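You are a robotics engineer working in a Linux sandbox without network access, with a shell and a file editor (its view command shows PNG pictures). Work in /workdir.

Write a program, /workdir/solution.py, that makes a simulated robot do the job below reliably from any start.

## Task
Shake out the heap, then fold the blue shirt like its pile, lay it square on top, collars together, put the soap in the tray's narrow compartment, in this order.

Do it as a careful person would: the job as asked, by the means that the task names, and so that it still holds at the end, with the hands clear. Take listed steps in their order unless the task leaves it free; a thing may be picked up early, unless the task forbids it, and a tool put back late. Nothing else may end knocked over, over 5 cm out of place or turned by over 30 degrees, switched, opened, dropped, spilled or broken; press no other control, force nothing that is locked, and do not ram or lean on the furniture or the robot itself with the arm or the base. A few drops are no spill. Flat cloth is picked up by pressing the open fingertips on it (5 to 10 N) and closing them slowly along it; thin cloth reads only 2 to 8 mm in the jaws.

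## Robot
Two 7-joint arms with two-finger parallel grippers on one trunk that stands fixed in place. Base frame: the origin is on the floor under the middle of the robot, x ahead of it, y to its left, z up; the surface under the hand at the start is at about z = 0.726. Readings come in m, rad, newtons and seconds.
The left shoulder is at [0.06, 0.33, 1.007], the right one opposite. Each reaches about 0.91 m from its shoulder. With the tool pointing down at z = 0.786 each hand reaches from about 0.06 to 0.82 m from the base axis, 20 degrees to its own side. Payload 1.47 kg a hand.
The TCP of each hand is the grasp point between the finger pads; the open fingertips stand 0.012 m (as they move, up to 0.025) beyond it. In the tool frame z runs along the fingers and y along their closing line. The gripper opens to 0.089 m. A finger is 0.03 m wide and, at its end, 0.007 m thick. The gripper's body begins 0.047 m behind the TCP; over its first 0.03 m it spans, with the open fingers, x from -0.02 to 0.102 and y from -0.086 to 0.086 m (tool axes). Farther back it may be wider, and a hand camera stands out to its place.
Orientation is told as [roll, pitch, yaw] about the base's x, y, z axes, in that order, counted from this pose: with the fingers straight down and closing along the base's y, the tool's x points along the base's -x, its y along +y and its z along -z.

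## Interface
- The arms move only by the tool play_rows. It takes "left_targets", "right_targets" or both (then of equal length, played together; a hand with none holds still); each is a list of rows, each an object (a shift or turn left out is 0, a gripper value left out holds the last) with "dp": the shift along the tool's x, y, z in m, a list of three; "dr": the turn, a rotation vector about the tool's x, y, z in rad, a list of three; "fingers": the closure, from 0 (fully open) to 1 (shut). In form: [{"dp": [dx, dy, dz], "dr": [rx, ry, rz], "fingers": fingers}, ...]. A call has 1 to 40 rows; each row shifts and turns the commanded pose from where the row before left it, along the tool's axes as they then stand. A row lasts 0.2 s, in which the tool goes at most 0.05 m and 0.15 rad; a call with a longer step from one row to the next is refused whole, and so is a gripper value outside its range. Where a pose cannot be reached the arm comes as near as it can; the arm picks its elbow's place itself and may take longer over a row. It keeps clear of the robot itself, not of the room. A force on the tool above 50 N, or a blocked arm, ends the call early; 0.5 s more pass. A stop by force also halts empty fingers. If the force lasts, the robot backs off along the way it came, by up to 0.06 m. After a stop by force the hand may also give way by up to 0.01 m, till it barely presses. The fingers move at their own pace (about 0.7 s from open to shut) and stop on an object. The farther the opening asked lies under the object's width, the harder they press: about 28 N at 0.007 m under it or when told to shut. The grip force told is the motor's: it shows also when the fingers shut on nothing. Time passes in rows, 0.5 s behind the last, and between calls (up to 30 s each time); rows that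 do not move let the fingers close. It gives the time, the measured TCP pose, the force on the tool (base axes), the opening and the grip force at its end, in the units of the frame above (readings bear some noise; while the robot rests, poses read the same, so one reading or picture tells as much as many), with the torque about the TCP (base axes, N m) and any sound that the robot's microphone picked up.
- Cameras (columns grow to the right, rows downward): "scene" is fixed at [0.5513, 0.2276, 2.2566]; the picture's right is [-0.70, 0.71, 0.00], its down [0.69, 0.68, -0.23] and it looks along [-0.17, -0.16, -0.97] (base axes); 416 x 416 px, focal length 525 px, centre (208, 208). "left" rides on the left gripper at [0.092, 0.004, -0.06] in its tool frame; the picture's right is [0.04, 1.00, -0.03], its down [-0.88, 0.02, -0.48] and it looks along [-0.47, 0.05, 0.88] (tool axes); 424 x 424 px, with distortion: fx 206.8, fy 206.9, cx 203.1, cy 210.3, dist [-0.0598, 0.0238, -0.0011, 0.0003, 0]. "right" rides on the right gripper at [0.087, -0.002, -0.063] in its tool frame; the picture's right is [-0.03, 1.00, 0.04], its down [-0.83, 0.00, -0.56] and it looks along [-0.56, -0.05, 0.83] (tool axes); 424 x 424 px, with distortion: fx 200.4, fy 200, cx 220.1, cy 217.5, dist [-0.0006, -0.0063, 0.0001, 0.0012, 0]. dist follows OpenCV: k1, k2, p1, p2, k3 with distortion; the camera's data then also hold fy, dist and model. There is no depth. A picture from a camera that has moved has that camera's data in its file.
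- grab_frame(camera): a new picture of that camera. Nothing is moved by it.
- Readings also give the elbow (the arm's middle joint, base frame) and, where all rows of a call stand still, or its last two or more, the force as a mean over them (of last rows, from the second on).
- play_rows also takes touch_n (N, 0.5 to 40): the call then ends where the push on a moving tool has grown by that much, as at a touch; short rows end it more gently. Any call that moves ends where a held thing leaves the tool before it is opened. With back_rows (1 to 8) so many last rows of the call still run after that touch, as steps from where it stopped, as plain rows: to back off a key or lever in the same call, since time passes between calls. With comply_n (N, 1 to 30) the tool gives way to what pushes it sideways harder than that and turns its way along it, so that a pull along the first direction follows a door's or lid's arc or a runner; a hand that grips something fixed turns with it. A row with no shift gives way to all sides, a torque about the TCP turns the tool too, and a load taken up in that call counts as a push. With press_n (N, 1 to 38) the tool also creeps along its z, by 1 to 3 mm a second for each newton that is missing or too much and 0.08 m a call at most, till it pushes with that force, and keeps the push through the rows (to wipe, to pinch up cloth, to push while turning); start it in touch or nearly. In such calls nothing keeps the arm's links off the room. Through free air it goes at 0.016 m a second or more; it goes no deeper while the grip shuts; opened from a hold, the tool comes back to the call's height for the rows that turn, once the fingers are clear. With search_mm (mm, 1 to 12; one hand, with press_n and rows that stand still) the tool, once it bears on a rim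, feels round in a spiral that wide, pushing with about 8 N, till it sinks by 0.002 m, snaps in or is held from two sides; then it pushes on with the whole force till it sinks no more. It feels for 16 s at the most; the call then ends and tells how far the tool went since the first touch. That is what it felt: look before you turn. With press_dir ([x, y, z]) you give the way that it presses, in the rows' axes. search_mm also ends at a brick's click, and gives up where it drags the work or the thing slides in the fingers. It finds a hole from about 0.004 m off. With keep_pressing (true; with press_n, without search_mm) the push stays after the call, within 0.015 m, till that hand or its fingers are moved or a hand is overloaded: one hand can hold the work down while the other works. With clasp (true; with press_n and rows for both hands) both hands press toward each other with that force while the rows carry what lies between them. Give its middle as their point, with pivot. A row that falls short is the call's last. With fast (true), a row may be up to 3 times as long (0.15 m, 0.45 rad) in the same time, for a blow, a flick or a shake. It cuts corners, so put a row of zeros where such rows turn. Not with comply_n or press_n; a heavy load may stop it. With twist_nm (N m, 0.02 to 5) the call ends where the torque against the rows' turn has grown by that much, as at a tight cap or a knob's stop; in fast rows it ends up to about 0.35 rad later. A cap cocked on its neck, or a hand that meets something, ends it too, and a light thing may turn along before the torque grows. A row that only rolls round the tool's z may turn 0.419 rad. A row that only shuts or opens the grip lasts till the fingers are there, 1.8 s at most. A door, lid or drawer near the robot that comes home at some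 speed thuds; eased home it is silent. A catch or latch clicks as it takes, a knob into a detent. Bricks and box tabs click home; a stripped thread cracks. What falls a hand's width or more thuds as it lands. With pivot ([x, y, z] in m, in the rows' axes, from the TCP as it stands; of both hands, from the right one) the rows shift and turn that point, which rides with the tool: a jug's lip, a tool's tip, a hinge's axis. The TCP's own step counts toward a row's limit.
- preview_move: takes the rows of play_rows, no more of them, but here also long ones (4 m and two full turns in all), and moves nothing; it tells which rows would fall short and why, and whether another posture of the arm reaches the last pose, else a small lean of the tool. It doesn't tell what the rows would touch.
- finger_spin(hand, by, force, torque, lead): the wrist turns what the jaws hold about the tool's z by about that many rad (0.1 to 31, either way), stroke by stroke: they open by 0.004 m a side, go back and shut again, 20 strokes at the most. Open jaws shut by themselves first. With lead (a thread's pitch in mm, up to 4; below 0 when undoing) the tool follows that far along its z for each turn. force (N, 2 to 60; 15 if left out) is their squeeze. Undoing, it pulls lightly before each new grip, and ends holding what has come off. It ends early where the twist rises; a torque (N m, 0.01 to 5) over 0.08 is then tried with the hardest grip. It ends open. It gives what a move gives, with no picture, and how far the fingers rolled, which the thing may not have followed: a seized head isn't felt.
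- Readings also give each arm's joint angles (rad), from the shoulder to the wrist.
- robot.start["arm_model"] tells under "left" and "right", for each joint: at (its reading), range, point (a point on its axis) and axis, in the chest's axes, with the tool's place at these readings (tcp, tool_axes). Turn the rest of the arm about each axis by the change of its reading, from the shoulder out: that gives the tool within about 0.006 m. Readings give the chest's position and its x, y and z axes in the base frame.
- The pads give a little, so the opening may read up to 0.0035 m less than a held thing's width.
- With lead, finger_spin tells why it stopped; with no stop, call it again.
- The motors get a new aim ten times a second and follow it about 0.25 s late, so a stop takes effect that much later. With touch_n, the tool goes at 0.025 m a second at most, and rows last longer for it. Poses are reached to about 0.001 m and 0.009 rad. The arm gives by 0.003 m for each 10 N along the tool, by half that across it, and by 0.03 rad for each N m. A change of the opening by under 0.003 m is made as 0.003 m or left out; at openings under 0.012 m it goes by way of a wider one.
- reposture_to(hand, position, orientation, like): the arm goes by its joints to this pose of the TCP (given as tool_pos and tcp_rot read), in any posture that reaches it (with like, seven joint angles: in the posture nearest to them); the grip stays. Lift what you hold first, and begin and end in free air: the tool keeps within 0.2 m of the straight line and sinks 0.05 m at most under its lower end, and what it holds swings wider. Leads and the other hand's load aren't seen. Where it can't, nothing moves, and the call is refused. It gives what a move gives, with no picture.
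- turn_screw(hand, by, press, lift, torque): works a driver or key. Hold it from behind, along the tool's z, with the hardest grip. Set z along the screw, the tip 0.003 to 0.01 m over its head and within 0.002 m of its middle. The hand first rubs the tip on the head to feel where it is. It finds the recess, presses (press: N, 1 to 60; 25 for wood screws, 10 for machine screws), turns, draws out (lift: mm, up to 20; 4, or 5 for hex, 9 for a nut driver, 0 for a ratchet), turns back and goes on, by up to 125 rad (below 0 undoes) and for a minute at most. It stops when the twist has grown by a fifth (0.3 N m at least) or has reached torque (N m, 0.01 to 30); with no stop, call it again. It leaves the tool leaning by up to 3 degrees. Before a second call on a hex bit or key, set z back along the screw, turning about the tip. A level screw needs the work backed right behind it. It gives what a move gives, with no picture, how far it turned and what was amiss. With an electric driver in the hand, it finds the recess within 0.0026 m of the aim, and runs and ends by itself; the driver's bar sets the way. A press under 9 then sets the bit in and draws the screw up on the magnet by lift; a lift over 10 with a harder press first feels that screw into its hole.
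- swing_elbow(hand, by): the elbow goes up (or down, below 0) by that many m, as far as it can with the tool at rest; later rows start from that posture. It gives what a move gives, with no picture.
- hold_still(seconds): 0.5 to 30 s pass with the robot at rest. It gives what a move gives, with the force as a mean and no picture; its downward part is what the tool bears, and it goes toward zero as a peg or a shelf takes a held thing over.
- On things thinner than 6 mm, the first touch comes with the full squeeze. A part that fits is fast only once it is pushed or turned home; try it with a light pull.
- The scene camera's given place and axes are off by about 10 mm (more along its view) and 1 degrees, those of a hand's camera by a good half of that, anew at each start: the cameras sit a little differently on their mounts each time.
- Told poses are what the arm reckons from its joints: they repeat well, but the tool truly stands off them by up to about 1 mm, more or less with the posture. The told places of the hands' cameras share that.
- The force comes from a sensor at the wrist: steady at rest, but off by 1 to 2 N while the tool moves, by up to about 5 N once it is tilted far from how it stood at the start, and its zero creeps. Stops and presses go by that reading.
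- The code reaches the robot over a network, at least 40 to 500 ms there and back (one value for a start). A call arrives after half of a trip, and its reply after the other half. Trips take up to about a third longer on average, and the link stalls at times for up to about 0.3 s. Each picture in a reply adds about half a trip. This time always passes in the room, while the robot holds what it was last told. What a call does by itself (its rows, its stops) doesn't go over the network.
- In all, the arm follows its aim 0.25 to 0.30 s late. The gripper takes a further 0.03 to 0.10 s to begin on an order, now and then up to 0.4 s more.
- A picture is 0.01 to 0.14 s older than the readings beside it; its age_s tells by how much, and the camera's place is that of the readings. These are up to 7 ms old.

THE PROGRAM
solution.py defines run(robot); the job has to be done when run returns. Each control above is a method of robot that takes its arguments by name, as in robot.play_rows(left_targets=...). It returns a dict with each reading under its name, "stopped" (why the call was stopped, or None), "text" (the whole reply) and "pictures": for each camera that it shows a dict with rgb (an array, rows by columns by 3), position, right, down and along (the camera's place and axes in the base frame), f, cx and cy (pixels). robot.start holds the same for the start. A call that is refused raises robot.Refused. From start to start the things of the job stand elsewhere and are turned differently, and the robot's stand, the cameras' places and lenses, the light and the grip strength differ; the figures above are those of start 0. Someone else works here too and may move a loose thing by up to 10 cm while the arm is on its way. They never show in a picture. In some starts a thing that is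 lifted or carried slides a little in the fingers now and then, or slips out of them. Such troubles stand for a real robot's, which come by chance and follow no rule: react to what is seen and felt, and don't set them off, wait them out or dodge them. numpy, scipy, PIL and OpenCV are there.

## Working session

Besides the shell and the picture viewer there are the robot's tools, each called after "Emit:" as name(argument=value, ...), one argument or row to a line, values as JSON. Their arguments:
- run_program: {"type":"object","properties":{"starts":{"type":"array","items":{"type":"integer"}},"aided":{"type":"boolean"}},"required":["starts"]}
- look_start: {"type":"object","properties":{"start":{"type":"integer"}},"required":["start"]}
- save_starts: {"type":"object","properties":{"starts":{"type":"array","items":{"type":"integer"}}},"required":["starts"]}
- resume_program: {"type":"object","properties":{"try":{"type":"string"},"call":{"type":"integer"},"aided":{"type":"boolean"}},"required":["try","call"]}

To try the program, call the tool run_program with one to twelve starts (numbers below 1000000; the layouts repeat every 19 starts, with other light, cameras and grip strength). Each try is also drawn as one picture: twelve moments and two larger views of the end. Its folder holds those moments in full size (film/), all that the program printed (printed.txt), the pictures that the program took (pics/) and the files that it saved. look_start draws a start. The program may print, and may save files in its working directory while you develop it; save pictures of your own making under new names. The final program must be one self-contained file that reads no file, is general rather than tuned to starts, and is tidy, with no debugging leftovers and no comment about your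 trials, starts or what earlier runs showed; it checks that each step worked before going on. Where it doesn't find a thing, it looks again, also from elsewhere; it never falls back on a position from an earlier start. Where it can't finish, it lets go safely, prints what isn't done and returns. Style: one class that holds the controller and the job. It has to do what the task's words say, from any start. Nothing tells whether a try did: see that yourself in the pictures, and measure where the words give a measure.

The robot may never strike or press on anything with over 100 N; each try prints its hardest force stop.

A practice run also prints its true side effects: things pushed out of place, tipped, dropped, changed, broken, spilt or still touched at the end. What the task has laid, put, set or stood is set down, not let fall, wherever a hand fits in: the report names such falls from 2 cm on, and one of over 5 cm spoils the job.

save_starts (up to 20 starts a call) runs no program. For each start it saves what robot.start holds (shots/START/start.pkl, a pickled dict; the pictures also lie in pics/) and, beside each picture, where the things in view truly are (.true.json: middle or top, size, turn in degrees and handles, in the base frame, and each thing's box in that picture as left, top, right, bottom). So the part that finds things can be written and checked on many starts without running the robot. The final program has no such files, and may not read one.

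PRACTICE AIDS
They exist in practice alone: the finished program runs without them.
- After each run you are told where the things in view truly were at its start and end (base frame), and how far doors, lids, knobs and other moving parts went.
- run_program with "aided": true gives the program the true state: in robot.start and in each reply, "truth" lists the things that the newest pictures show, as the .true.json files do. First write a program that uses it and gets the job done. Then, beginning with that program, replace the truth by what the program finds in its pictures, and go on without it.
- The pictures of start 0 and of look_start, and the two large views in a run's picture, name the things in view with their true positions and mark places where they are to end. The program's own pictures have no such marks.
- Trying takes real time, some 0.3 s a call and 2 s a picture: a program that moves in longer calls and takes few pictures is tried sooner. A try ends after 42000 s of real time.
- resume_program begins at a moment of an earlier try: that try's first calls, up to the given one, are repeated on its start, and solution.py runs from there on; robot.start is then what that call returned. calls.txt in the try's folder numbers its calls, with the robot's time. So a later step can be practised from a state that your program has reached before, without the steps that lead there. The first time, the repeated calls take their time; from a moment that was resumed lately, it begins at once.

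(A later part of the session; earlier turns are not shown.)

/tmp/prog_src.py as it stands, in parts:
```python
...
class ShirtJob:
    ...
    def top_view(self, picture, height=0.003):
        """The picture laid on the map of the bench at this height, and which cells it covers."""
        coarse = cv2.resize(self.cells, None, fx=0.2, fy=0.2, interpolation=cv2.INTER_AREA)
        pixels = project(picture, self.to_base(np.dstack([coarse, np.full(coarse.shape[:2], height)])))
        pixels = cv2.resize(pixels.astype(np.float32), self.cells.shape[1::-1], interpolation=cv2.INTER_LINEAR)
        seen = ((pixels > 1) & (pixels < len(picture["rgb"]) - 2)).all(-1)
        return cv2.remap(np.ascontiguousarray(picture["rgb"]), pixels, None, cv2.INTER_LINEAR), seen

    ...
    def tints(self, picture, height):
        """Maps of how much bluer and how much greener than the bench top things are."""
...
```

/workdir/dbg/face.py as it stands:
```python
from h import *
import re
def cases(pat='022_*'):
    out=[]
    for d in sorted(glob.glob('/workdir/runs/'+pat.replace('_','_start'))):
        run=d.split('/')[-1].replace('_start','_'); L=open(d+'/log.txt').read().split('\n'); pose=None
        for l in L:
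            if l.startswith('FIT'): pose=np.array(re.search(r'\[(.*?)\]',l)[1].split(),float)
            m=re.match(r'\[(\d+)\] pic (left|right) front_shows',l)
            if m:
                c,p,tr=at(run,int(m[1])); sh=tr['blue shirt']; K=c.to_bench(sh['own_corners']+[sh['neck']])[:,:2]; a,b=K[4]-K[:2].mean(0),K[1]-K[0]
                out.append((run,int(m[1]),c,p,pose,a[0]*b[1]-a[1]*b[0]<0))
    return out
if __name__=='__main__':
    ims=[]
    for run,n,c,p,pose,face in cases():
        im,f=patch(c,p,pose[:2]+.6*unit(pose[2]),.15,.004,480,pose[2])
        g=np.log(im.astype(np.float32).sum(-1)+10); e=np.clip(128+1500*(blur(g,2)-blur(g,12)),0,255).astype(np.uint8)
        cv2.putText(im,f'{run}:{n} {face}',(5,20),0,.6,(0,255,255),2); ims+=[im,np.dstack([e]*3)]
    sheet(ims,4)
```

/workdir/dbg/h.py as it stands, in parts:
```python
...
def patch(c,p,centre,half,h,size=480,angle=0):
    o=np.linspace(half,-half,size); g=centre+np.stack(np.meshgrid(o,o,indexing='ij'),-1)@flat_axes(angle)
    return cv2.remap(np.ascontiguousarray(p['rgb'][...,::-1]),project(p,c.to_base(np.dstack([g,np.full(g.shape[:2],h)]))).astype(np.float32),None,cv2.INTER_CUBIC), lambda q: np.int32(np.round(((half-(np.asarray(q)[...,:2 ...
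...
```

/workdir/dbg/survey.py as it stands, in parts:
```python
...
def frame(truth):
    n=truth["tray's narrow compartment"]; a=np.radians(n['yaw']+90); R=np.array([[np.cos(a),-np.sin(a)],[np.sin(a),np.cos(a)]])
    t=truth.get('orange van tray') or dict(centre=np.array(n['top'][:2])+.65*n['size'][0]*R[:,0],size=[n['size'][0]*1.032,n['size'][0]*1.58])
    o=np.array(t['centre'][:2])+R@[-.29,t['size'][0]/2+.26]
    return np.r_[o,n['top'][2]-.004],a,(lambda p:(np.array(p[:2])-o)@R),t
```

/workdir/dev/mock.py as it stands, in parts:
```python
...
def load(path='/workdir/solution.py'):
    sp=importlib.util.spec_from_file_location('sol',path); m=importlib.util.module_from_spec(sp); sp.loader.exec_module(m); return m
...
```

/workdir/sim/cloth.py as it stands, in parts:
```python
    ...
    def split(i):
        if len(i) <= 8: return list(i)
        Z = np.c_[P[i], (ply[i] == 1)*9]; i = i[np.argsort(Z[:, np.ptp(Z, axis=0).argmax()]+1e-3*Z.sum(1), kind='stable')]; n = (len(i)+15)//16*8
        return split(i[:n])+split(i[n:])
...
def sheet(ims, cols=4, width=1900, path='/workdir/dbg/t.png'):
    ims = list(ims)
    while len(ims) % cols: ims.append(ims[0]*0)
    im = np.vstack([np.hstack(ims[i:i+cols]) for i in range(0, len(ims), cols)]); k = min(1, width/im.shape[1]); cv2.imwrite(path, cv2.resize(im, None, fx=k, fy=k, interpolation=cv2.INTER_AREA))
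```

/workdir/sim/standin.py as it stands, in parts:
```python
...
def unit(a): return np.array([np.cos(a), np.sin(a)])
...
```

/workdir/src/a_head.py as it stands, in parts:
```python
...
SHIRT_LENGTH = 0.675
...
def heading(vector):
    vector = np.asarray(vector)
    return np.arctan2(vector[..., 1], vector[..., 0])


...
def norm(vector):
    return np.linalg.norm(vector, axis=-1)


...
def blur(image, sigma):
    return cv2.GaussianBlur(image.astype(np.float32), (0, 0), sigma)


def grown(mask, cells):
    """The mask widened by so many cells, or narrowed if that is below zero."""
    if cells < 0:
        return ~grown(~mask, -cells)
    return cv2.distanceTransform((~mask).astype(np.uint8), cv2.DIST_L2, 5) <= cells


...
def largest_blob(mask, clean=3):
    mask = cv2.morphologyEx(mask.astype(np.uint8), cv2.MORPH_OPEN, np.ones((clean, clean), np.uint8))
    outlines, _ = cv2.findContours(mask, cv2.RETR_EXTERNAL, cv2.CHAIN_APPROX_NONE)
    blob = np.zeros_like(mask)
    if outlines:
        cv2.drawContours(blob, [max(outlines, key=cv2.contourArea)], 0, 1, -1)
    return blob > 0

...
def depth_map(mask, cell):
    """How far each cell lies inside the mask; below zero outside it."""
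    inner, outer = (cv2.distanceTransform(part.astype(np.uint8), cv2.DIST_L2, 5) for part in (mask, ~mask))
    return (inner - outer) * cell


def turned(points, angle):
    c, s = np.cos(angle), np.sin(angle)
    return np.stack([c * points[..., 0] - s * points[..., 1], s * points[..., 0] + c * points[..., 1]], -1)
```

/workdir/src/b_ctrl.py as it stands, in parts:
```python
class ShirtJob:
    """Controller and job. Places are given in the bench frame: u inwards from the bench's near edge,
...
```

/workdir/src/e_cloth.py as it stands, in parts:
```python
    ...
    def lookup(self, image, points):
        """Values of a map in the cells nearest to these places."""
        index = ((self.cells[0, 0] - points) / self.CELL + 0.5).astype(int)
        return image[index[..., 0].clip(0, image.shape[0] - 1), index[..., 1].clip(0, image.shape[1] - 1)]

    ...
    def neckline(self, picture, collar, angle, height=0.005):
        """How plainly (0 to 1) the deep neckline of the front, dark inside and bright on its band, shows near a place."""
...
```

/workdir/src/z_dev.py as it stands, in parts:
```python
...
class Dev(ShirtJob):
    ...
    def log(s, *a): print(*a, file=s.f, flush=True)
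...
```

```bash
cd /workdir; for s in 37 23; do echo == $s; grep -n -B3 "NECK" runs/023_start$s/log.txt | cut -c1-200; ls runs/023_start$s/pics | grep png | tr '\n' ' '; done; cat runs/023_start37/pics/$(ls runs/023_start37/pics | grep json | tail -1) | head -50; cat runs/023_start37/calls.txt | tail -30
```

```text
== 37
136-   best_grips ({'left': ([0.418, 0.39 ]), 'right': ([ 0.296, -0.142])}, (0.5403524793951838), (0.0763636594334537))
137-[120] travel/reposture 11s t=252.4  l:[0.165 0.468 0.2  ] w=88.8 F=[ 0.5 -0.6  0.2]
138-[121] pic left collar_shows/look_at [1, -16, 3] [30, -16, 0] [54, 32, 0] [13, 36, 1] [19, 48, 0] 0.74
139:NECK 0.31 True
--
155-   best_grips ({'left': ([0.422, 0.412]), 'right': ([ 0.394, -0.156])}, (0.5398967020049438), (0.04035126027035653))
156-[135] travel/reposture 3s t=291.7  l:[0.158 0.453 0.201] w=88.8 F=[ 0.1 -0.3  0.5]
157-[136] pic left collar_shows/look_at [40, -16, 0] [3, -12, 1] [13, 40, 1] [53, 33, 0] [20, 49, 0] 0.82
158:NECK 0.42 False
--
175-   best_grips ({'left': ([0.41 , 0.436]), 'right': ([ 0.368, -0.13 ])}, (0.5398967020049438), (0.05792646138313352))
176-[152] travel/reposture 3s t=329.2  l:[0.155 0.469 0.205] w=88.8 F=[0.1 0.1 0.8]
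177-[153] pic left collar_shows/look_at [4, -13, 1] [37, -15, 0] [51, 37, 0] [12, 39, 1] [19, 51, 0] 0.8
178:NECK 0.50 True
000_left.png 000_right.png 000_scene.png 002_right.png 007_left.png 008_right.png 012_left.png 013_right.png 017_left.png 018_right.png 022_left.png 023_right.png 024_scene.png 025_right.png 030_left.png 032_left.png 044_left.png 046_left.png 049_left.png 051_left.png 065_left.png 067_left.png 070_left.png 081_left.png 084_left.png 091_left.png 103_left.png 114_right.png 132_left.png 150_left.png 152_left.png 169_left.png 171_left.png 188_left.png 190_left.png 207_left.png == 23
160-   best_grips ({'left': ([0.414, 0.408]), 'right': ([ 0.416, -0.136])}, (0.5374884578350875), (0.03624642370680288))
161-[144] travel/reposture 3s t=291.2  l:[0.093 0.428 0.186] w=88.8 F=[-0.3  0.  -0.1]
162-[145] pic left collar_shows/look_at [43, -15, 2] [3, -16, 0] [13, 35, 1] [50, 33, 0] [19, 48, 0] 0.84
163:NECK 0.19 False
000_left.png 000_right.png 000_scene.png 002_right.png 006_left.png 007_right.png 012_left.png 013_right.png 017_left.png 018_right.png 021_left.png 022_right.png 023_scene.png 026_right.png 031_left.png 033_left.png 045_left.png 047_left.png 050_left.png 063_left.png 066_left.png 068_left.png 079_left.png 082_left.png 089_left.png 101_left.png 111_left.png 130_left.png 142_right.png 161_left.png 176_left.png 178_left.png 197_left.png {"position": [0.3216, -0.047, 1.4123], "right": [0.0111, -0.9985, -0.0543], "down": [-1.0, -0.0109, -0.0025], "along": [0.0019, 0.0543, -0.9985], "f": 183.9, "cx": 209.4, "cy": 206.8, "fy": 184.0, "dist": [-0.0149, 0.0145, 0.0006, -0.0003, 0], "model": "radial", "age_s": 0.037}139 298.7 s play_rows
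140 299.8 s play_rows
141 303.0 s play_rows
142 305.9 s play_rows
143 307.1 s play_rows
144 308.4 s play_rows
145 309.6 s play_rows
146 311.9 s play_rows
147 317.4 s play_rows
148 320.3 s play_rows
149 323.0 s reposture_to
150 325.3 s reposture_to
151 325.6 s grab_frame
152 329.2 s reposture_to
153 329.6 s grab_frame
154 332.2 s reposture_to
155 334.4 s reposture_to
156 336.0 s play_rows
157 337.1 s play_rows
158 341.0 s play_rows
159 344.4 s play_rows
160 345.5 s play_rows
161 346.6 s play_rows
162 347.7 s play_rows
163 350.1 s play_rows
164 355.6 s play_rows
165 358.6 s play_rows
166 362.2 s reposture_to
167 364.6 s reposture_to
168 364.9 s grab_frame
```

```bash
cd /workdir; python3 - <<'E'
import cv2,numpy as np
fs=['023_start37/pics/152_left.png','023_start37/pics/171_left.png','023_start37/pics/190_left.png','023_start23/pics/178_left.png']
ims=[cv2.resize(cv2.imread('runs/'+f),None,fx=2,fy=2,interpolation=cv2.INTER_CUBIC) for f in fs]
cv2.imwrite('dbg/t.png',np.vstack([np.hstack(ims[:2]),np.hstack(ims[2:])]))
E
```

```text
(no output)
```

View /workdir/dbg/t.png

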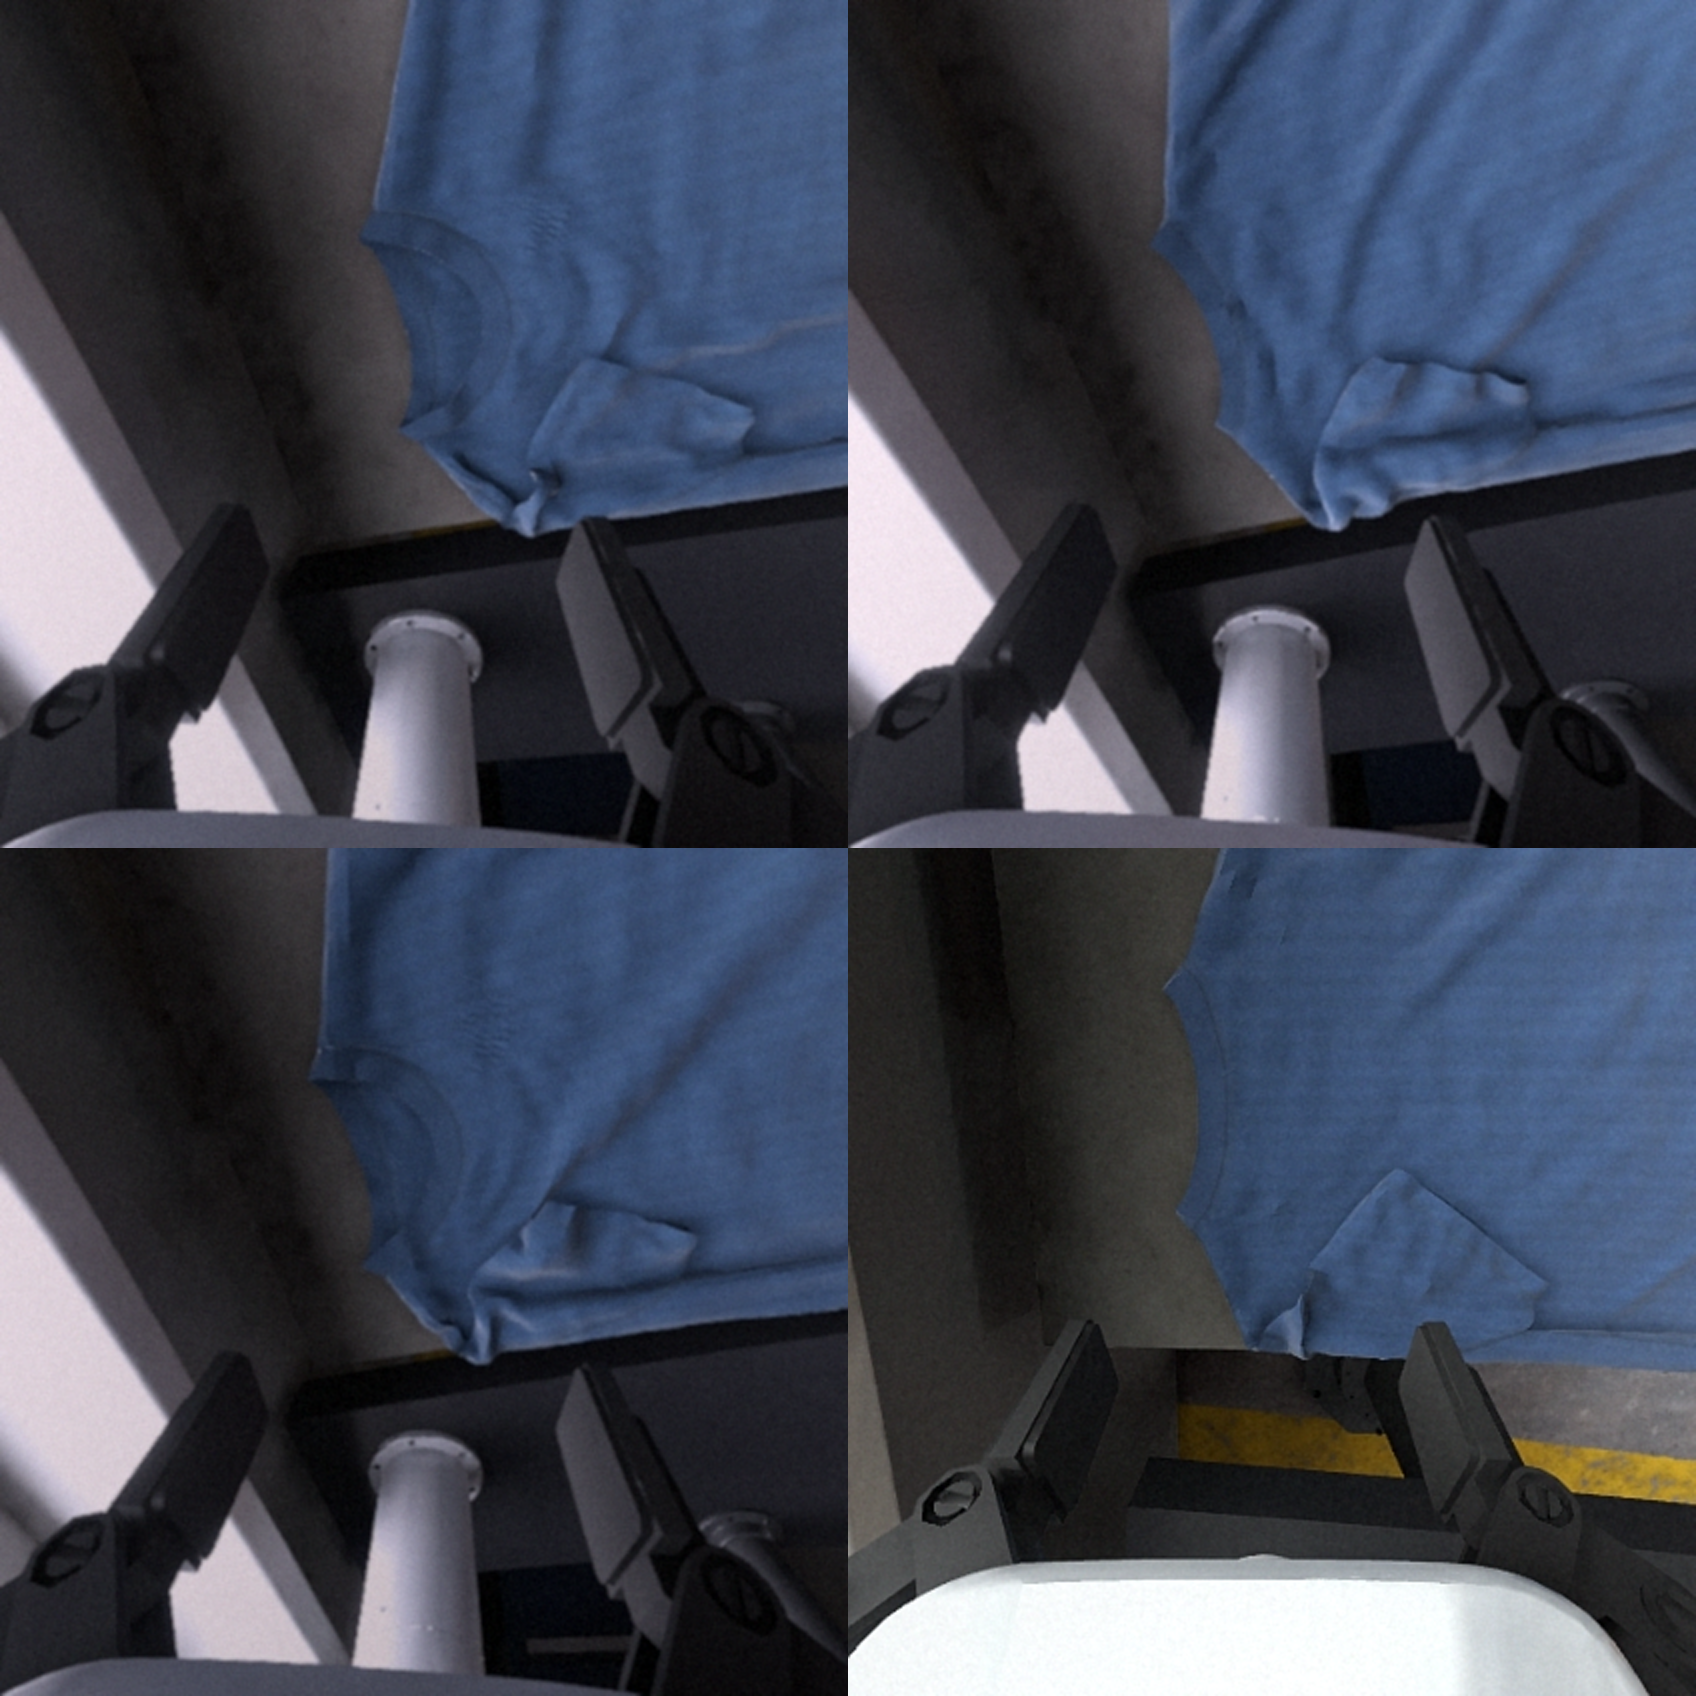

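```bash
cd /workdir; cat dbg/survey.py | head -40; ls runs; grep -c "" runs/*/log.txt | tail -30; ls runs/*/hist.pkl; cat runs/023_start37/printed.txt | head -20; ls runs/023_start37
```

```text
import pickle,glob,sys,numpy as np,cv2
sys.path.insert(0,'/workdir/dbg')
from util import *
def load(i):
    d=glob.glob(f'/workdir/runs/01[23]_start{i}')[0]
    h=pickle.load(open(d+'/hist.pkl','rb'))
    st=pickle.load(open(f'/workdir/shots/{i}/start.pkl','rb'))
    pics=[(c,st['pictures'][c]) for c in ('left','right')]; truth={}
    for n,k,r,f in h:
        if n=='grab_frame':
            pics.append((k['camera'],r['pictures'][k['camera']]))
            for t in r.get('truth') or []:
                m=t['name']
                if m!='folded blue shirt' or m not in truth or t['centre'][2]>truth[m]['centre'][2]-.005: truth[m]=t
    return st,pics,truth
if __name__=='__main__':
    i=int(sys.argv[1]); st,pics,truth=load(i)
    for t in truth.values(): print(t)
    print({k:v for k,v in pics[2][1].items() if k!='rgb'})
    ims=[p['rgb'][...,::-1] for c,p in pics]
    cv2.imwrite('/workdir/dbg/t.png',np.vstack([np.hstack(ims[0::2]),np.hstack(ims[1::2])]))
def frame(truth):
    n=truth["tray's narrow compartment"]; a=np.radians(n['yaw']+90); R=np.array([[np.cos(a),-np.sin(a)],[np.sin(a),np.cos(a)]])
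    t=truth.get('orange van tray') or dict(centre=np.array(n['top'][:2])+.65*n['size'][0]*R[:,0],size=[n['size'][0]*1.032,n['size'][0]*1.58])
    o=np.array(t['centre'][:2])+R@[-.29,t['size'][0]/2+.26]
    return np.r_[o,n['top'][2]-.004],a,(lambda p:(np.array(p[:2])-o)@R),t
002_start0
003_start0
003_start12
003_start15
003_start4
004_start12
004_start15
004_start2
005_start1
006_start12
006_start15
006_start2
007_start15
008_start15
009_start15
010_start15
011_start15
012_start0
012_start1
012_start10
012_start11
012_start2
012_start3
012_start4
012_start5
012_start6
012_start7
012_start8
012_start9
013_start12
013_start13
013_start14
013_start15
013_start16
013_start17
013_start18
014_start15
015_start15
016_start15
017_start15
018_start15
019_start15
020_start15
021_start12
021_start6
022_start0
022_start12
022_start3
023_start23
023_start25
023_start37
runs/012_start2/log.txt:10
runs/012_start3/log.txt:10
runs/012_start4/log.txt:10
runs/012_start5/log.txt:10
runs/012_start6/log.txt:10
runs/012_start7/log.txt:10
runs/012_start8/log.txt:10
runs/012_start9/log.txt:10
runs/013_start12/log.txt:10
runs/013_start13/log.txt:10
runs/013_start14/log.txt:10
runs/013_start15/log.txt:10
runs/013_start16/log.txt:10
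runs/013_start17/log.txt:10
runs/013_start18/log.txt:10
runs/014_start15/log.txt:58
runs/015_start15/log.txt:45
runs/016_start15/log.txt:44
runs/017_start15/log.txt:68
runs/018_start15/log.txt:15
runs/019_start15/log.txt:69
runs/020_start15/log.txt:55
runs/021_start12/log.txt:35
runs/021_start6/log.txt:35
runs/022_start0/log.txt:192
runs/022_start12/log.txt:219
runs/022_start3/log.txt:207
runs/023_start23/log.txt:208
runs/023_start25/log.txt:202
runs/023_start37/log.txt:222
runs/004_start12/hist.pkl
runs/004_start15/hist.pkl
runs/004_start2/hist.pkl
runs/005_start1/hist.pkl
runs/006_start12/hist.pkl
runs/006_start15/hist.pkl
runs/006_start2/hist.pkl
runs/007_start15/hist.pkl
runs/008_start15/hist.pkl
runs/009_start15/hist.pkl
runs/010_start15/hist.pkl
runs/011_start15/hist.pkl
runs/012_start0/hist.pkl
runs/012_start1/hist.pkl
runs/012_start10/hist.pkl
runs/012_start11/hist.pkl
runs/012_start2/hist.pkl
runs/012_start3/hist.pkl
runs/012_start4/hist.pkl
runs/012_start5/hist.pkl
runs/012_start6/hist.pkl
runs/012_start7/hist.pkl
runs/012_start8/hist.pkl
runs/012_start9/hist.pkl
runs/013_start12/hist.pkl
runs/013_start13/hist.pkl
runs/013_start14/hist.pkl
runs/013_start15/hist.pkl
runs/013_start16/hist.pkl
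runs/013_start17/hist.pkl
runs/013_start18/hist.pkl
runs/014_start15/hist.pkl
runs/015_start15/hist.pkl
runs/016_start15/hist.pkl
runs/017_start15/hist.pkl
runs/018_start15/hist.pkl
runs/019_start15/hist.pkl
runs/020_start15/hist.pkl
runs/021_start12/hist.pkl
runs/021_start6/hist.pkl
runs/022_start0/hist.pkl
runs/022_start12/hist.pkl
runs/022_start3/hist.pkl
runs/023_start23/hist.pkl
runs/023_start25/hist.pkl
runs/023_start37/hist.pkl
Traceback (most recent call last):
  File "solution.py", line 1215, in run
    pickle.dump(c.hist, open('hist.pkl', 'wb'))
    ~~~~~~~~~~~^^^^^^^^^^^^^^^^^^^^^^^^^^^^^^^^
AttributeError: Can't get local object 'experiment.<locals>.<lambda>'
calls.txt
film
film.png
hist.pkl
log.txt
pics
printed.txt
solution.py
v071.png
v080.png
v104.png
v119.png
v134.png
v151.png
v168.png
```

```bash
cd /workdir; ./lg 023_37 55 170 | cut -c1-190
```

```text
[56] put_basket/move_basket 1s t=106.2 l:[.356 .354 .086] w=50.0 [-.2 -.3 .7]
[57] put_basket/move_basket 2s t=108.5 l:[.355 .354 .05] w=50.0 [.1 -.5 .4]
[58] put_basket/move_basket 2s t=110.0 l:[.355 .353 .05] w=3.2 [.7 -1.4 .9]
[59] put_basket/move_basket 4s t=112.9 l:[.624 .353 .051] w=3.2 [-.4 .1 -1.8]
[60] put_basket/move_basket 1s t=114.4 l:[.624 .353 .051] w=40.0 [.2 -.6 .5]
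[61] put_basket/move_basket 1s t=116.3 l:[.594 .352 .152] w=88.4 [.3 -.8 .8]
[63] pic left put_basket/look_at .12
[65] pic left put_basket/look_at .12
 find_basket (Box(centre=([.67 , .466]), angle=(6.661338147750939e-16), size=([.243, .225])), (.07800000000000001))
[67] clear_bench/feel_bench 1s t=125.8 l:[.2 .421 .011] w=12.0 [-.1 .5 .]
[68] clear_bench/feel_bench 2s t=128.4 row 8 (left hand): TOUCH l:[.2 .42 .] w=12.0 [.1 .2 .4]
[69] clear_bench/feel_bench 2s t=130.5 l:[.199 .42 .15] w=88.8 [.2 .5 -.2]
[71] pic left spread_shirt/locate_shirt .12
[74] hoist/pinch 16s t=140.3 r:[.353 -.02 .012] w=46.4 [-.5 1.7 9.5]
[75] hoist/pinch 30s t=142.2 row 3 (right hand): the held thing left the tool; the commanded pose is now the r:[.352 -.023 .008] w=.0 [.3 -.2 2.]
LET GO stopped in row 3 (right hand): the held thing left the tool; the commanded pose is now the measured one
[76] let_go/let_go 24s t=143.8 l:[.154 .463 .376] w=88.8 [.4 -.7 .1] r:[.352 -.023 .008] w=30.0 [.8 -.8 2.9]
[77] let_go/let_go 30s t=146.2 l:[.154 .463 .376] w=88.8 [.2 -.9 .3] r:[.351 -.023 .199] w=88.8 [. . .3]
[80] pic left spread_shirt/locate_shirt .12
[83] hoist/pinch 8s t=160.2 l:[.313 .184 .007] w=45.6 [.1 .1 1.4]
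[84] hoist/pinch 14s t=161.3 l:[.314 .183 .005] w=45.6 [-.4 1.3 4.1]
[85] hoist/pinch 129s t=168.5 l:[.313 .183 .033] w=4.8 [.6 .3 -.4]
[86] trail/hoist 39s t=171.5 l:[.242 -. .82] w=4.8 [1.7 -1.9 .2]
[87] hoist/shake 30s t=174.1 l:[.242 -.001 .819] w=4.8 [2.1 -2. .2]
[88] spread_shirt/trail 42s t=177.7 l:[.241 .457 .359] w=4.8 [.1 .2 -.4]
[89] pic right spread_shirt/trail .25
[91] trail/pinch 23s t=182.6 r:[.149 -.015 .004] w=44.8 [.5 .3 1.7]
[92] trail/pinch 16s t=183.7 r:[.15 -.014 .003] w=44.8 [-.7 -.3 5.2]
[93] trail/pinch 52s t=186.8 r:[.15 -.014 .03] w=4.8 [.1 .6 .4]
[94] spread_shirt/hang 46s t=190.1 l:[.249 .362 .649] w=4.8 [.4 -1.3 -.3] r:[.251 -.123 .648] w=4.8 [-.2 .8 -.3]
[95] spread_shirt/hang 25s t=192.1 l:[.25 .42 .65] w=4.8 [.5 -1.1 -.2] r:[.25 -.119 .651] w=4.8 [-.1 .7 -.3]
[96] spread_shirt/hang 14s t=193.2 l:[.249 .481 .65] w=4.8 [.4 -1.6 -.3] r:[.25 -.118 .65] w=4.8 [.4 .8 -.4]
[97] spread_shirt/hang 18s t=194.6 l:[.25 .52 .65] w=4.8 [.3 -1.3 -.5] r:[.25 -.14 .65] w=4.8 [-.1 1.2 -.2]
[98] spread_shirt/hang 14s t=195.7 l:[.25 .52 .65] w=4.8 [. -2.3 -.2] r:[.25 -.199 .65] w=4.8 [-.2 2.6 -.6]
[99] hang/shake 28s t=198.0 l:[.249 .519 .651] w=4.8 [. -1.8 .2] r:[.25 -.199 .651] w=4.8 [-.1 2.2 .1]
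[100] lay_towards/lay 68s t=203.2 l:[.028 .522 .021] w=4.8 [.2 -1. -.2] r:[.032 -.2 .02] w=4.8 [.5 2. .3]
[101] lay/release 20s t=206.3 l:[.03 .523 .162] w=88.8 [.1 1. -.1] r:[.032 -.2 .161] w=88.8 [.2 .3 .6]
[104] pic left spread_shirt/locate_shirt .64
FIT [-.135 -.079 .818] .002 .20
 best_grips ({'left': ([.418, .184]), 'right': ([.056, -.194])}, (.5014947810308189), (.08067122204268297))
[107] spread_shirt/pinch 8s t=219.8 l:[.418 .184 .001] w=44.4 [.7 -.8 1.1] r:[.056 -.194 .004] w=44.8 [.1 .2 1.6]
[108] spread_shirt/pinch 15s t=221.0 l:[.418 .184 .001] w=44.8 [-1.6 .9 4.6] r:[.056 -.194 .003] w=45.6 [-1.6 1.4 7.6]
[109] spread_shirt/pinch 53s t=224.5 l:[.416 .184 .024] w=3.2 [-1.4 -.7 -.9] r:[.055 -.193 .031] w=4.8 [.8 1.4 .5]
[110] spread_shirt/hang 45s t=227.8 l:[.25 .363 .671] w=3.2 [.6 -1.3 -.4] r:[.251 -.119 .669] w=4.4 [-.3 .6 -.2]
[111] spread_shirt/hang 14s t=229.1 l:[.25 .392 .671] w=3.2 [.6 -1.8 -.4] r:[.25 -.119 .67] w=4.4 [-.2 1.4 -.2]
[112] spread_shirt/hang 13s t=230.2 l:[.25 .421 .668] w=3.2 [.8 -4.2 -.2] r:[.25 -.117 .67] w=4.8 [.1 3.7 -.3]
[113] spread_shirt/hang 12s t=231.3 l:[.25 .411 .671] w=3.2 [.5 -3. -.1] r:[.25 -.12 .671] w=4.4 [-.1 2.8 -.2]
[114] hang/shake 25s t=233.6 l:[.25 .411 .672] w=3.2 [.3 -3.1 .] r:[.249 -.12 .672] w=4.4 [-.2 2.9 .4]
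[115] lay_towards/lay 75s t=239.2 l:[.03 .409 .021] w=3.2 [.6 -1.7 -.3] r:[.03 -.118 .022] w=4.8 [.3 2.4 1.3]
[116] lay/release 42s t=243.1 l:[.031 .408 .161] w=88.8 [-.4 .7 -.4] r:[.031 -.117 .161] w=88.8 [.1 .4 .1]
[119] pic left spread_shirt/locate_shirt .74
FIT [.115 -.13 1.416] -.012 .43
 best_grips ({'left': ([.418, .39]), 'right': ([.296, -.142])}, (.5403524793951838), (.0763636594334537))
[121] pic left collar_shows/look_at .74
NECK .31 True
REFUSED ['travel', 'reposture'] it found no way there; nothing moved
[124] spread_shirt/pinch 21s t=261.3 l:[.418 .39 .001] w=44.8 [-. .5 .8] r:[.296 -.141 .002] w=44.4 [-.2 .5 .6]
[125] spread_shirt/pinch 18s t=262.5 l:[.418 .39 .001] w=45.2 [-1.9 .9 5.6] r:[.297 -.141 .] w=44.8 [-2.2 .5 6.2]
[126] spread_shirt/pinch 87s t=266.1 l:[.418 .39 .027] w=3.6 [-.3 -.5 -.3] r:[.296 -.14 .027] w=4.0 [-.2 1.2 .1]
[127] spread_shirt/hang 83s t=269.6 l:[.249 .402 .668] w=3.6 [.4 -1.4 .] r:[.247 -.118 .67] w=4.0 [-.1 .7 -.2]
[128] spread_shirt/hang 40s t=271.6 l:[.249 .431 .672] w=3.6 [.5 -2.2 .2] r:[.25 -.118 .67] w=4.0 [.1 1.8 -.4]
[129] hang/shake 46s t=274.0 l:[.249 .431 .672] w=3.6 [.6 -2.3 -.2] r:[.251 -.119 .67] w=4.0 [-.1 1.7 -.5]
[130] lay_towards/lay 123s t=279.7 l:[.03 .431 .021] w=3.6 [.7 -.1 .4] r:[.028 -.116 .022] w=4.0 [.5 1.1 .2]
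[131] lay/release 49s t=282.6 l:[.03 .431 .161] w=88.8 [-.3 .7 -.3] r:[.028 -.116 .163] w=88.4 [-.3 .1 .3]
[134] pic left spread_shirt/locate_shirt .82
FIT [.184 -.153 1.548] .002 .23
 best_grips ({'left': ([.422, .412]), 'right': ([.394, -.156])}, (.5398967020049438), (.04035126027035653))
[136] pic left collar_shows/look_at .82
NECK .42 False
[139] spread_shirt/pinch 14s t=298.7 l:[.422 .412 .001] w=45.6 [.1 .2 .7] r:[.395 -.158 .003] w=44.8 [-. .3 .]
[140] spread_shirt/pinch 21s t=299.8 l:[.422 .411 .] w=45.6 [-1.9 .5 5.8] r:[.395 -.157 .001] w=45.2 [-1.2 .3 4.5]
[141] spread_shirt/pinch 73s t=303.0 l:[.42 .411 .026] w=4.0 [-.8 -1.3 .1] r:[.394 -.156 .027] w=3.6 [-.1 2.5 .1]
[142] spread_shirt/hang 63s t=305.9 l:[.25 .399 .671] w=3.6 [.9 -1.6 -.7] r:[.249 -.12 .671] w=3.6 [.2 .8 -.2]
[143] spread_shirt/hang 23s t=307.1 l:[.249 .431 .67] w=3.6 [.4 -1.6 .1] r:[.25 -.118 .67] w=3.6 [-. 1.3 -.2]
[144] spread_shirt/hang 28s t=308.4 l:[.251 .46 .67] w=3.6 [.4 -4.6 -.4] r:[.25 -.117 .67] w=3.6 [.4 4.2 -.3]
[145] spread_shirt/hang 25s t=309.6 l:[.25 .446 .67] w=3.6 [.4 -3. -.3] r:[.25 -.121 .67] w=3.6 [-.3 2.7 -.2]
[146] hang/shake 42s t=311.9 l:[.249 .445 .672] w=3.6 [. -3.2 -.2] r:[.249 -.121 .671] w=3.6 [.1 2.7 -.2]
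[147] lay_towards/lay 114s t=317.4 l:[.03 .445 .02] w=3.6 [-.2 -1.2 -.2] r:[.03 -.12 .021] w=3.6 [.1 2.3 .1]
[148] lay/release 40s t=320.3 l:[.03 .444 .16] w=88.8 [-.8 .8 .1] r:[.031 -.121 .162] w=88.8 [-.2 .3 .1]
[151] pic left spread_shirt/locate_shirt .8
FIT [.159 -.133 1.534] -.012 .26
 best_grips ({'left': ([.41 , .436]), 'right': ([.368, -.13])}, (.5398967020049438), (.05792646138313352))
[153] pic left collar_shows/look_at .8
NECK .50 True
[156] spread_shirt/pinch 13s t=336.0 l:[.411 .435 .002] w=44.8 [.3 .3 .6] r:[.369 -.131 .001] w=45.2 [-.3 .6 .9]
[157] spread_shirt/pinch 20s t=337.1 l:[.411 .435 .] w=45.2 [-1.6 .7 5.5] r:[.369 -.13 .] w=45.6 [-1.8 .8 6.2]
[158] spread_shirt/pinch 73s t=341.0 l:[.41 .434 .027] w=3.6 [-.6 -2.2 -.3] r:[.368 -.13 .027] w=3.6 [-.2 2.9 -.2]
[159] spread_shirt/hang 46s t=344.4 l:[.253 .399 .67] w=3.6 [.8 -1.2 -.1] r:[.251 -.117 .67] w=3.6 [-.2 .9 -.4]
[160] spread_shirt/hang 14s t=345.5 l:[.25 .431 .669] w=3.6 [.8 -1.5 -.4] r:[.25 -.118 .669] w=3.6 [-. 1.3 -.5]
[161] spread_shirt/hang 13s t=346.6 l:[.249 .46 .671] w=3.6 [.6 -4.5 .] r:[.25 -.117 .67] w=3.6 [.2 3.8 -.2]
[162] spread_shirt/hang 15s t=347.7 l:[.251 .448 .67] w=3.6 [.3 -2.7 .1] r:[.25 -.12 .67] w=3.6 [-.4 2.9 -.1]
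[163] hang/shake 31s t=350.1 l:[.251 .447 .671] w=3.6 [.6 -3.7 -.1] r:[.25 -.121 .67] w=3.6 [-.3 2.8 -.3]
[164] lay_towards/lay 82s t=355.6 l:[.028 .447 .022] w=3.6 [.3 -1. -.1] r:[.027 -.116 .023] w=3.6 [-. 2. .2]
[165] lay/release 27s t=358.6 l:[.029 .446 .162] w=88.8 [-.2 1.1 -.2] r:[.028 -.116 .163] w=88.8 [-.1 .1 .1]
[168] pic left spread_shirt/locate_shirt .82
FIT [.167 -.145 1.544] -.016 .25
Traceback (most recent call last):
 File "solution.py", line 1213, in run
 try: experiment(c)
 ~~~~~~~~~~^^^
 File "solution.py", line 1217, in experiment
 c.limit = 7; f = c.stack_shirt; c.stack_shirt = lambda: f(1); c.work(); c.picture('right'); c.show(height=.058); c.picture('left'); c.show()
 ~~~~~~^^
 File "solution.py", line 1136, in work
 step()
 ~~~~^^
 File "solution.py", line 1217, in <lambda>
 c.limit = 7; f = c.stack_shirt; c.stack_shirt = lambda: f(1); c.work(); c.picture('right'); c.show(height=.058); c.picture('left'); c.show()
 ~^^^
 File "solution.py", line 1119, in stack_shirt
 way = self.persist(lambda: self.fold_across(self.spread_shirt()))
 File "solution.py", line 1110, in persist
 return step()
 File "solution.py", line 1119, in <lambda>
 way = self.persist(lambda: self.fold_across(self.spread_shirt()))
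 ~~~~~~~~~~~~~~~~~^^
 File "solution.py", line 1010, in spread_shirt
 pose, crease, misfit = self.match_cut(cloth)
 ~~~~~~~~~~~~~~^^^^^^^
 File "solution.py", line 1194, in match_cut
 r = super().match_cut(cloth); s.seen(cloth, *r); s.limit -= 1; assert s.limit > 0; return r
 ^^^^^^^^^^^
AssertionError
```

```bash
cd /workdir/dbg; cat > face2.py <<'E'
from face import *
import json
def build():
    out=[]
    for run,n,c,p,pose,face in cases():
        out.append((f'{run}:{n}',c.origin,c.turn,p,pose[:2]+SHIRT_LENGTH*unit(pose[2]),pose[2],.005,bool(face)))
    for s,f,pose,face in [(37,152,[.115,-.13,1.416],1),(37,171,[.184,-.153,1.548],0),(37,190,[.159,-.133,1.534],1),(23,178,None,0)]:
        if pose is None:
            L=open('/workdir/runs/023_start23/log.txt').read().split('NECK')[0]; pose=np.array(re.findall(r'FIT \[(.*?)\]',L)[-1].split(),float)
        pose=np.array(pose); b=f'/workdir/runs/023_start{s}/pics/{f}_left'
        p={k:np.array(v) if isinstance(v,list) else v for k,v in json.load(open(b+'.json')).items()}; p['rgb']=cv2.imread(b+'.png')[...,::-1].copy()
        o,a,_,_=frame(load(s%19)[2]); o[2]=p['position'][2]-.305
        out.append((f'023_{s}:{f}',o,a,p,pose[:2]+SHIRT_LENGTH*unit(pose[2]),pose[2],.005,bool(face)))
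    pickle.dump(out,open('faces.pkl','wb'))
def data():
    for name,o,a,p,collar,angle,h,face in pickle.load(open('/workdir/dbg/faces.pkl','rb')):
        c=ShirtJob(R({})); c.origin,c.turn=o,a
        yield name,c,p,collar,angle,h,face
if __name__=='__main__':
    build(); ims=[]
    for name,c,p,collar,angle,h,face in data():
        im,f=patch(c,p,collar-.05*unit(angle),.13,h,300,angle)
        g=np.log(im.astype(np.float32).sum(-1)+10); e=np.clip(128+1500*(blur(g,1.3)-blur(g,12)),0,255).astype(np.uint8); e=np.dstack([e]*3)
        t=np.linspace(-.85,.85,12)
        for q in collar+turned(np.stack([.075*(abs(t)**2.2-1),.07*t],-1),angle): cv2.circle(im,f(q).tolist(),1,(0,0,255),-1)
        cv2.putText(im,f'{name} {face} {c.neckline(p,collar,angle,h):.2f}',(5,20),0,.5,(0,255,255),1); ims+=[im,e]
    sheet(ims,6)
E
python3 face2.py
```

```text
(no output)
```

View /workdir/dbg/t.png

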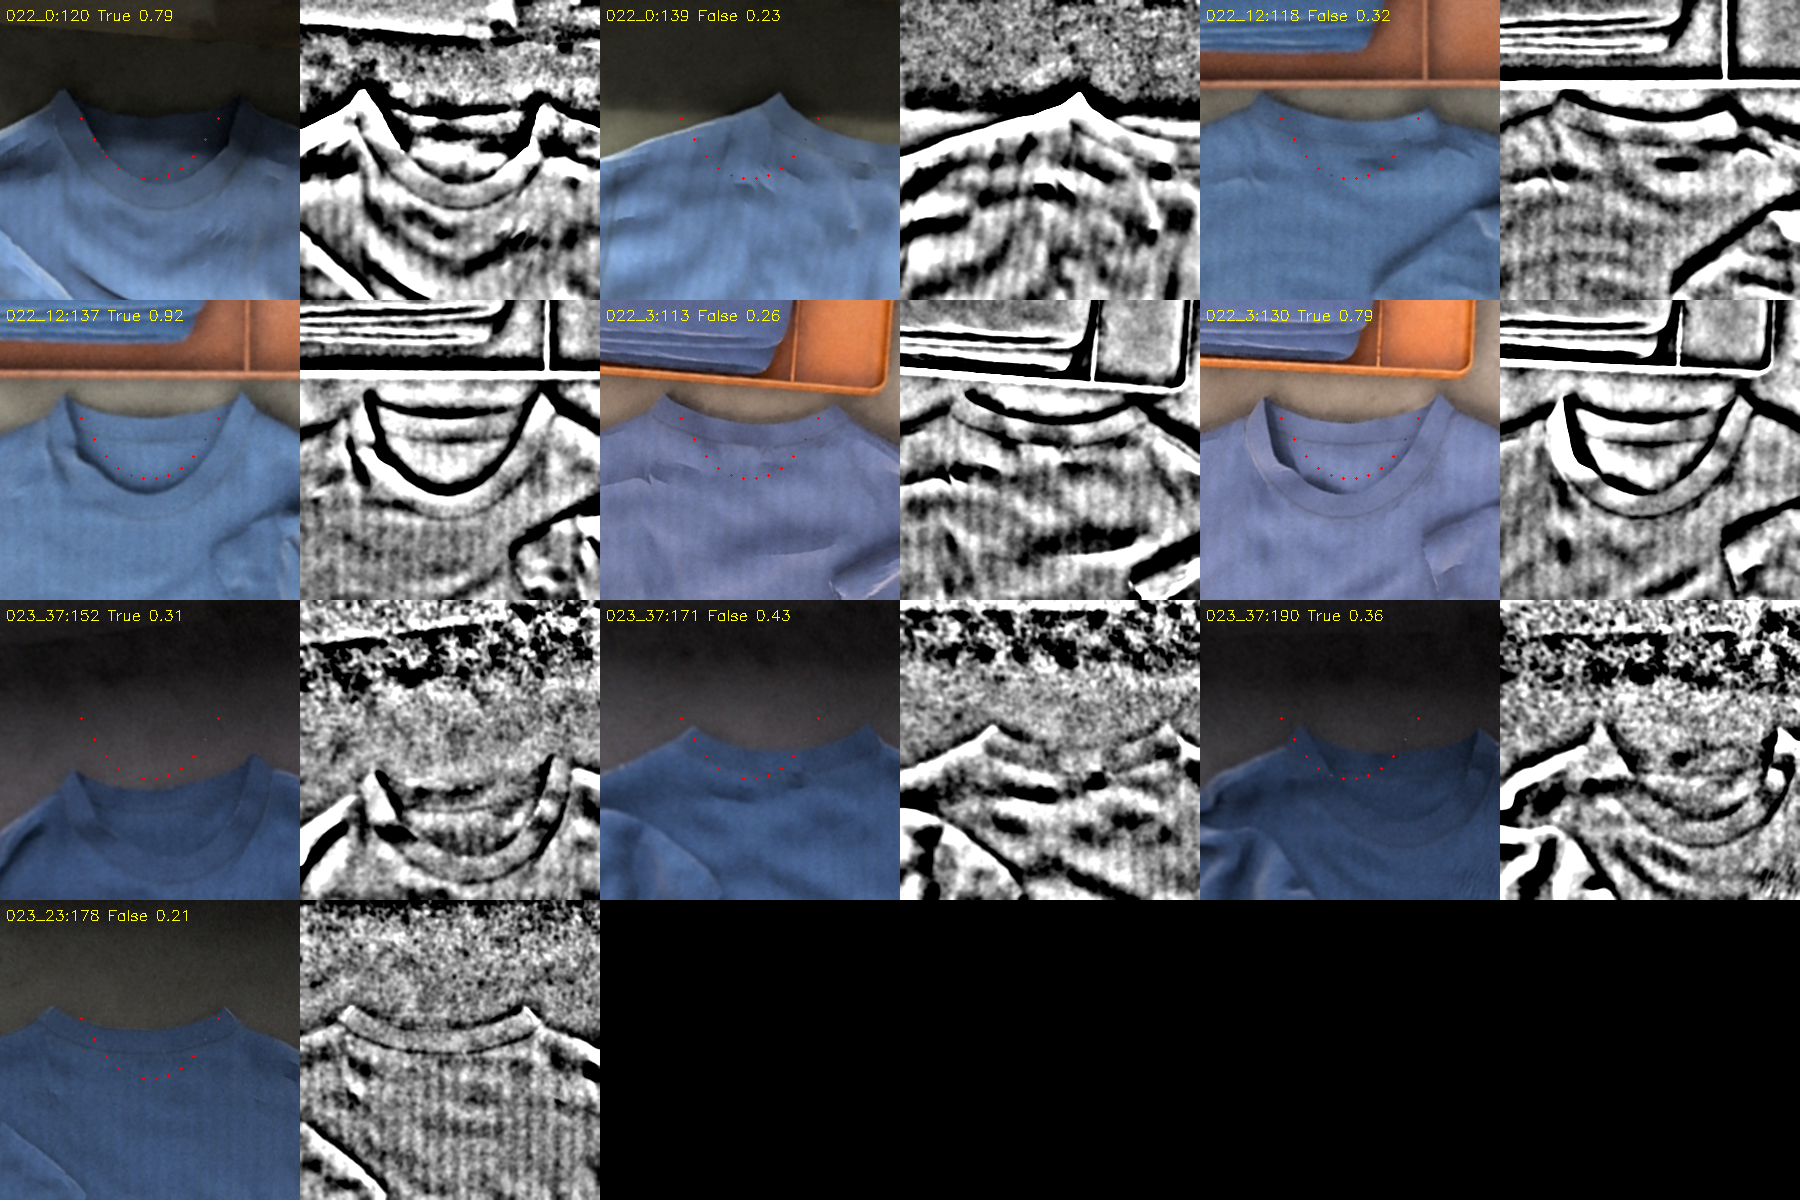

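```bash
cd /workdir/dbg; cat > face3.py <<'E'
from face2 import *
HALF=np.array([[-0.022,0.0],[-0.02,0.025],[-0.012,0.052],[0,0.074],[-0.019,0.092],[-0.028,0.112],[-0.038,0.132]])
COL=np.vstack([HALF,HALF[1:]*[1,-1]])
def anchor(c,p,collar,angle):
    cloth=largest_blob(c.tints(p,.005)[0]>.3,5)
    cloth=c.tints(p,.005)[0]>.3
    depth=np.abs(depth_map(cloth,c.CELL))
    poses=np.r_[collar,angle]+np.stack(np.meshgrid(*[np.arange(-.12,.121,.004)]*2,np.arange(-.4,.41,.05)),-1).reshape(-1,3)
    pts=poses[:,None,:2]+turned(COL,poses[:,2:])
    cost=c.lookup(depth,pts).clip(0,.015).mean(1)+(~c.lookup(cloth,pts-.02*unit(poses[:,2:]))).mean(1)
    return poses[cost.argmin()],cost.min()
def score(c,p,collar,angle,h=.005,search=.012,mode=0,floor=.015):
    view,_=c.top_view(p,h); cloth=grown(c.tints(p,h)[0]>.25,-3)
    slope=np.stack(np.gradient(-blur(np.log(view.sum(-1)+10.),.8)),-1)*cloth[...,None]
    slope-=blur(slope,3.5); slope/=np.hypot(norm(slope),floor)[...,None]
    t=np.linspace(-.85,.85,30); shifts=np.stack(np.meshgrid(*[np.arange(-search,search+.001,.002)]*2),-1).reshape(-1,1,2); res=[]
    for col,ang in zip(np.reshape(collar,(-1,2)),np.ravel(angle)):
      best=(0,None)
      for depth,width,skew in product((.065,.072,.079,.086),(.064,.07,.076),(-.1,0,.1)):
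        arc=col+turned(np.stack([depth*(abs(t)**2.2-1),width*t],-1),ang+skew); out=unit(heading(np.gradient(arc,axis=0))+np.pi/2)
        g=lambda d:(c.lookup(slope,arc+d*out+shifts)*out).sum(-1)
        if mode==0: s=(g(0)**3).mean(1)
        elif mode==1: s=(g(0)**3).mean(1)*.6+.2*(g(.0225)**3-g(.017)**3).mean(1)
        elif mode==2:
            a=np.array([ndimage.uniform_filter1d(g(d)**3,6,axis=1) for d in (-.002,0,.002)]).max(0); s=np.sort(a,1)[:,:24].mean(1)
        if s.max()>best[0]: best=(s.max(),arc+shifts[s.argmax()],(depth,width,skew))
      res.append(best)
    return res
if __name__=='__main__':
    ims=[]; rng=np.random.default_rng(0); neg={}
    for name,c,p,collar,angle,h,face in data():
        q,cost=anchor(c,p,collar,angle)
        im,f=patch(c,p,q[:2]-.05*unit(q[2]),.13,h,380,q[2]); im=np.clip(im*(130/np.median(im[250:].max(-1))*1.4),0,255).astype(np.uint8)
        for x in q[:2]+turned(COL,q[2]): cv2.circle(im,f(x).tolist(),2,(0,255,0),-1)
        S=[]
        rc=q[:2]+turned(np.c_[-rng.uniform(.06,.16,30),rng.uniform(-.1,.1,30)],q[2]); ra=q[2]+rng.uniform(-.3,.3,30)
        for key in [(0,.015),(0,.008),(1,.015),(1,.008),(2,.015),(2,.008)]:
            r=score(c,p,q[:2],q[2],mode=key[0],floor=key[1])[0]; S.append(r[0])
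            neg.setdefault(key,[]).extend(x[0] for x in score(c,p,rc,ra,mode=key[0],floor=key[1]))
        for x in r[1][::2]: cv2.circle(im,f(x).tolist(),1,(0,0,255),-1)
        print(name,face,q-np.r_[collar,angle],round(cost,4),np.array(S),r[2])
        cv2.putText(im,f'{name} {face}',(5,20),0,.5,(0,255,255),1); ims+=[im]
    for k,v in neg.items(): print(k,np.percentile(v,[50,90,99,100]))
    sheet(ims,5)
E
python3 face3.py
```

```text
022_0:120 True [0. 0. 0.] 0.0034 [0.786 0.846 0.665 0.774 0.814 0.876] (0.065, 0.07, -0.1)
022_0:139 False [ 0.116 -0.02  -0.1  ] 0.0055 [0.306 0.413 0.196 0.251 0.237 0.356] (0.065, 0.064, -0.1)
022_12:118 False [ 0.    0.   -0.05] 0.0039 [0.169 0.282 0.113 0.191 0.162 0.264] (0.086, 0.064, -0.1)
022_12:137 True [-0.004  0.     0.   ] 0.0027 [0.827 0.848 0.582 0.659 0.876 0.907] (0.079, 0.076, 0.1)
022_3:113 False [ 0.     0.004 -0.05 ] 0.0024 [0.165 0.288 0.118 0.186 0.158 0.287] (0.086, 0.064, -0.1)
022_3:130 True [0.    0.004 0.   ] 0.0036 [0.694 0.762 0.527 0.619 0.818 0.878] (0.072, 0.076, 0)
023_37:152 True [ 0.004 -0.06   0.1  ] 0.0034 [0.471 0.604 0.367 0.494 0.5   0.637] (0.072, 0.076, 0.1)
023_37:171 False [ 0.028 -0.028  0.   ] 0.0036 [0.247 0.295 0.163 0.193 0.181 0.235] (0.065, 0.07, 0)
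023_37:190 True [ 0.032 -0.032 -0.   ] 0.0039 [0.501 0.591 0.458 0.57  0.488 0.578] (0.086, 0.076, 0.1)
023_23:178 False [-0.008 -0.012  0.   ] 0.0034 [0.128 0.207 0.091 0.163 0.138 0.226] (0.065, 0.07, 0.1)
(0, 0.015) [0.198 0.32  0.382 0.407]
(0, 0.008) [0.288 0.405 0.474 0.556]
(1, 0.015) [0.129 0.197 0.24  0.254]
(1, 0.008) [0.188 0.261 0.318 0.346]
(2, 0.015) [0.169 0.282 0.347 0.383]
(2, 0.008) [0.269 0.378 0.483 0.558]
```

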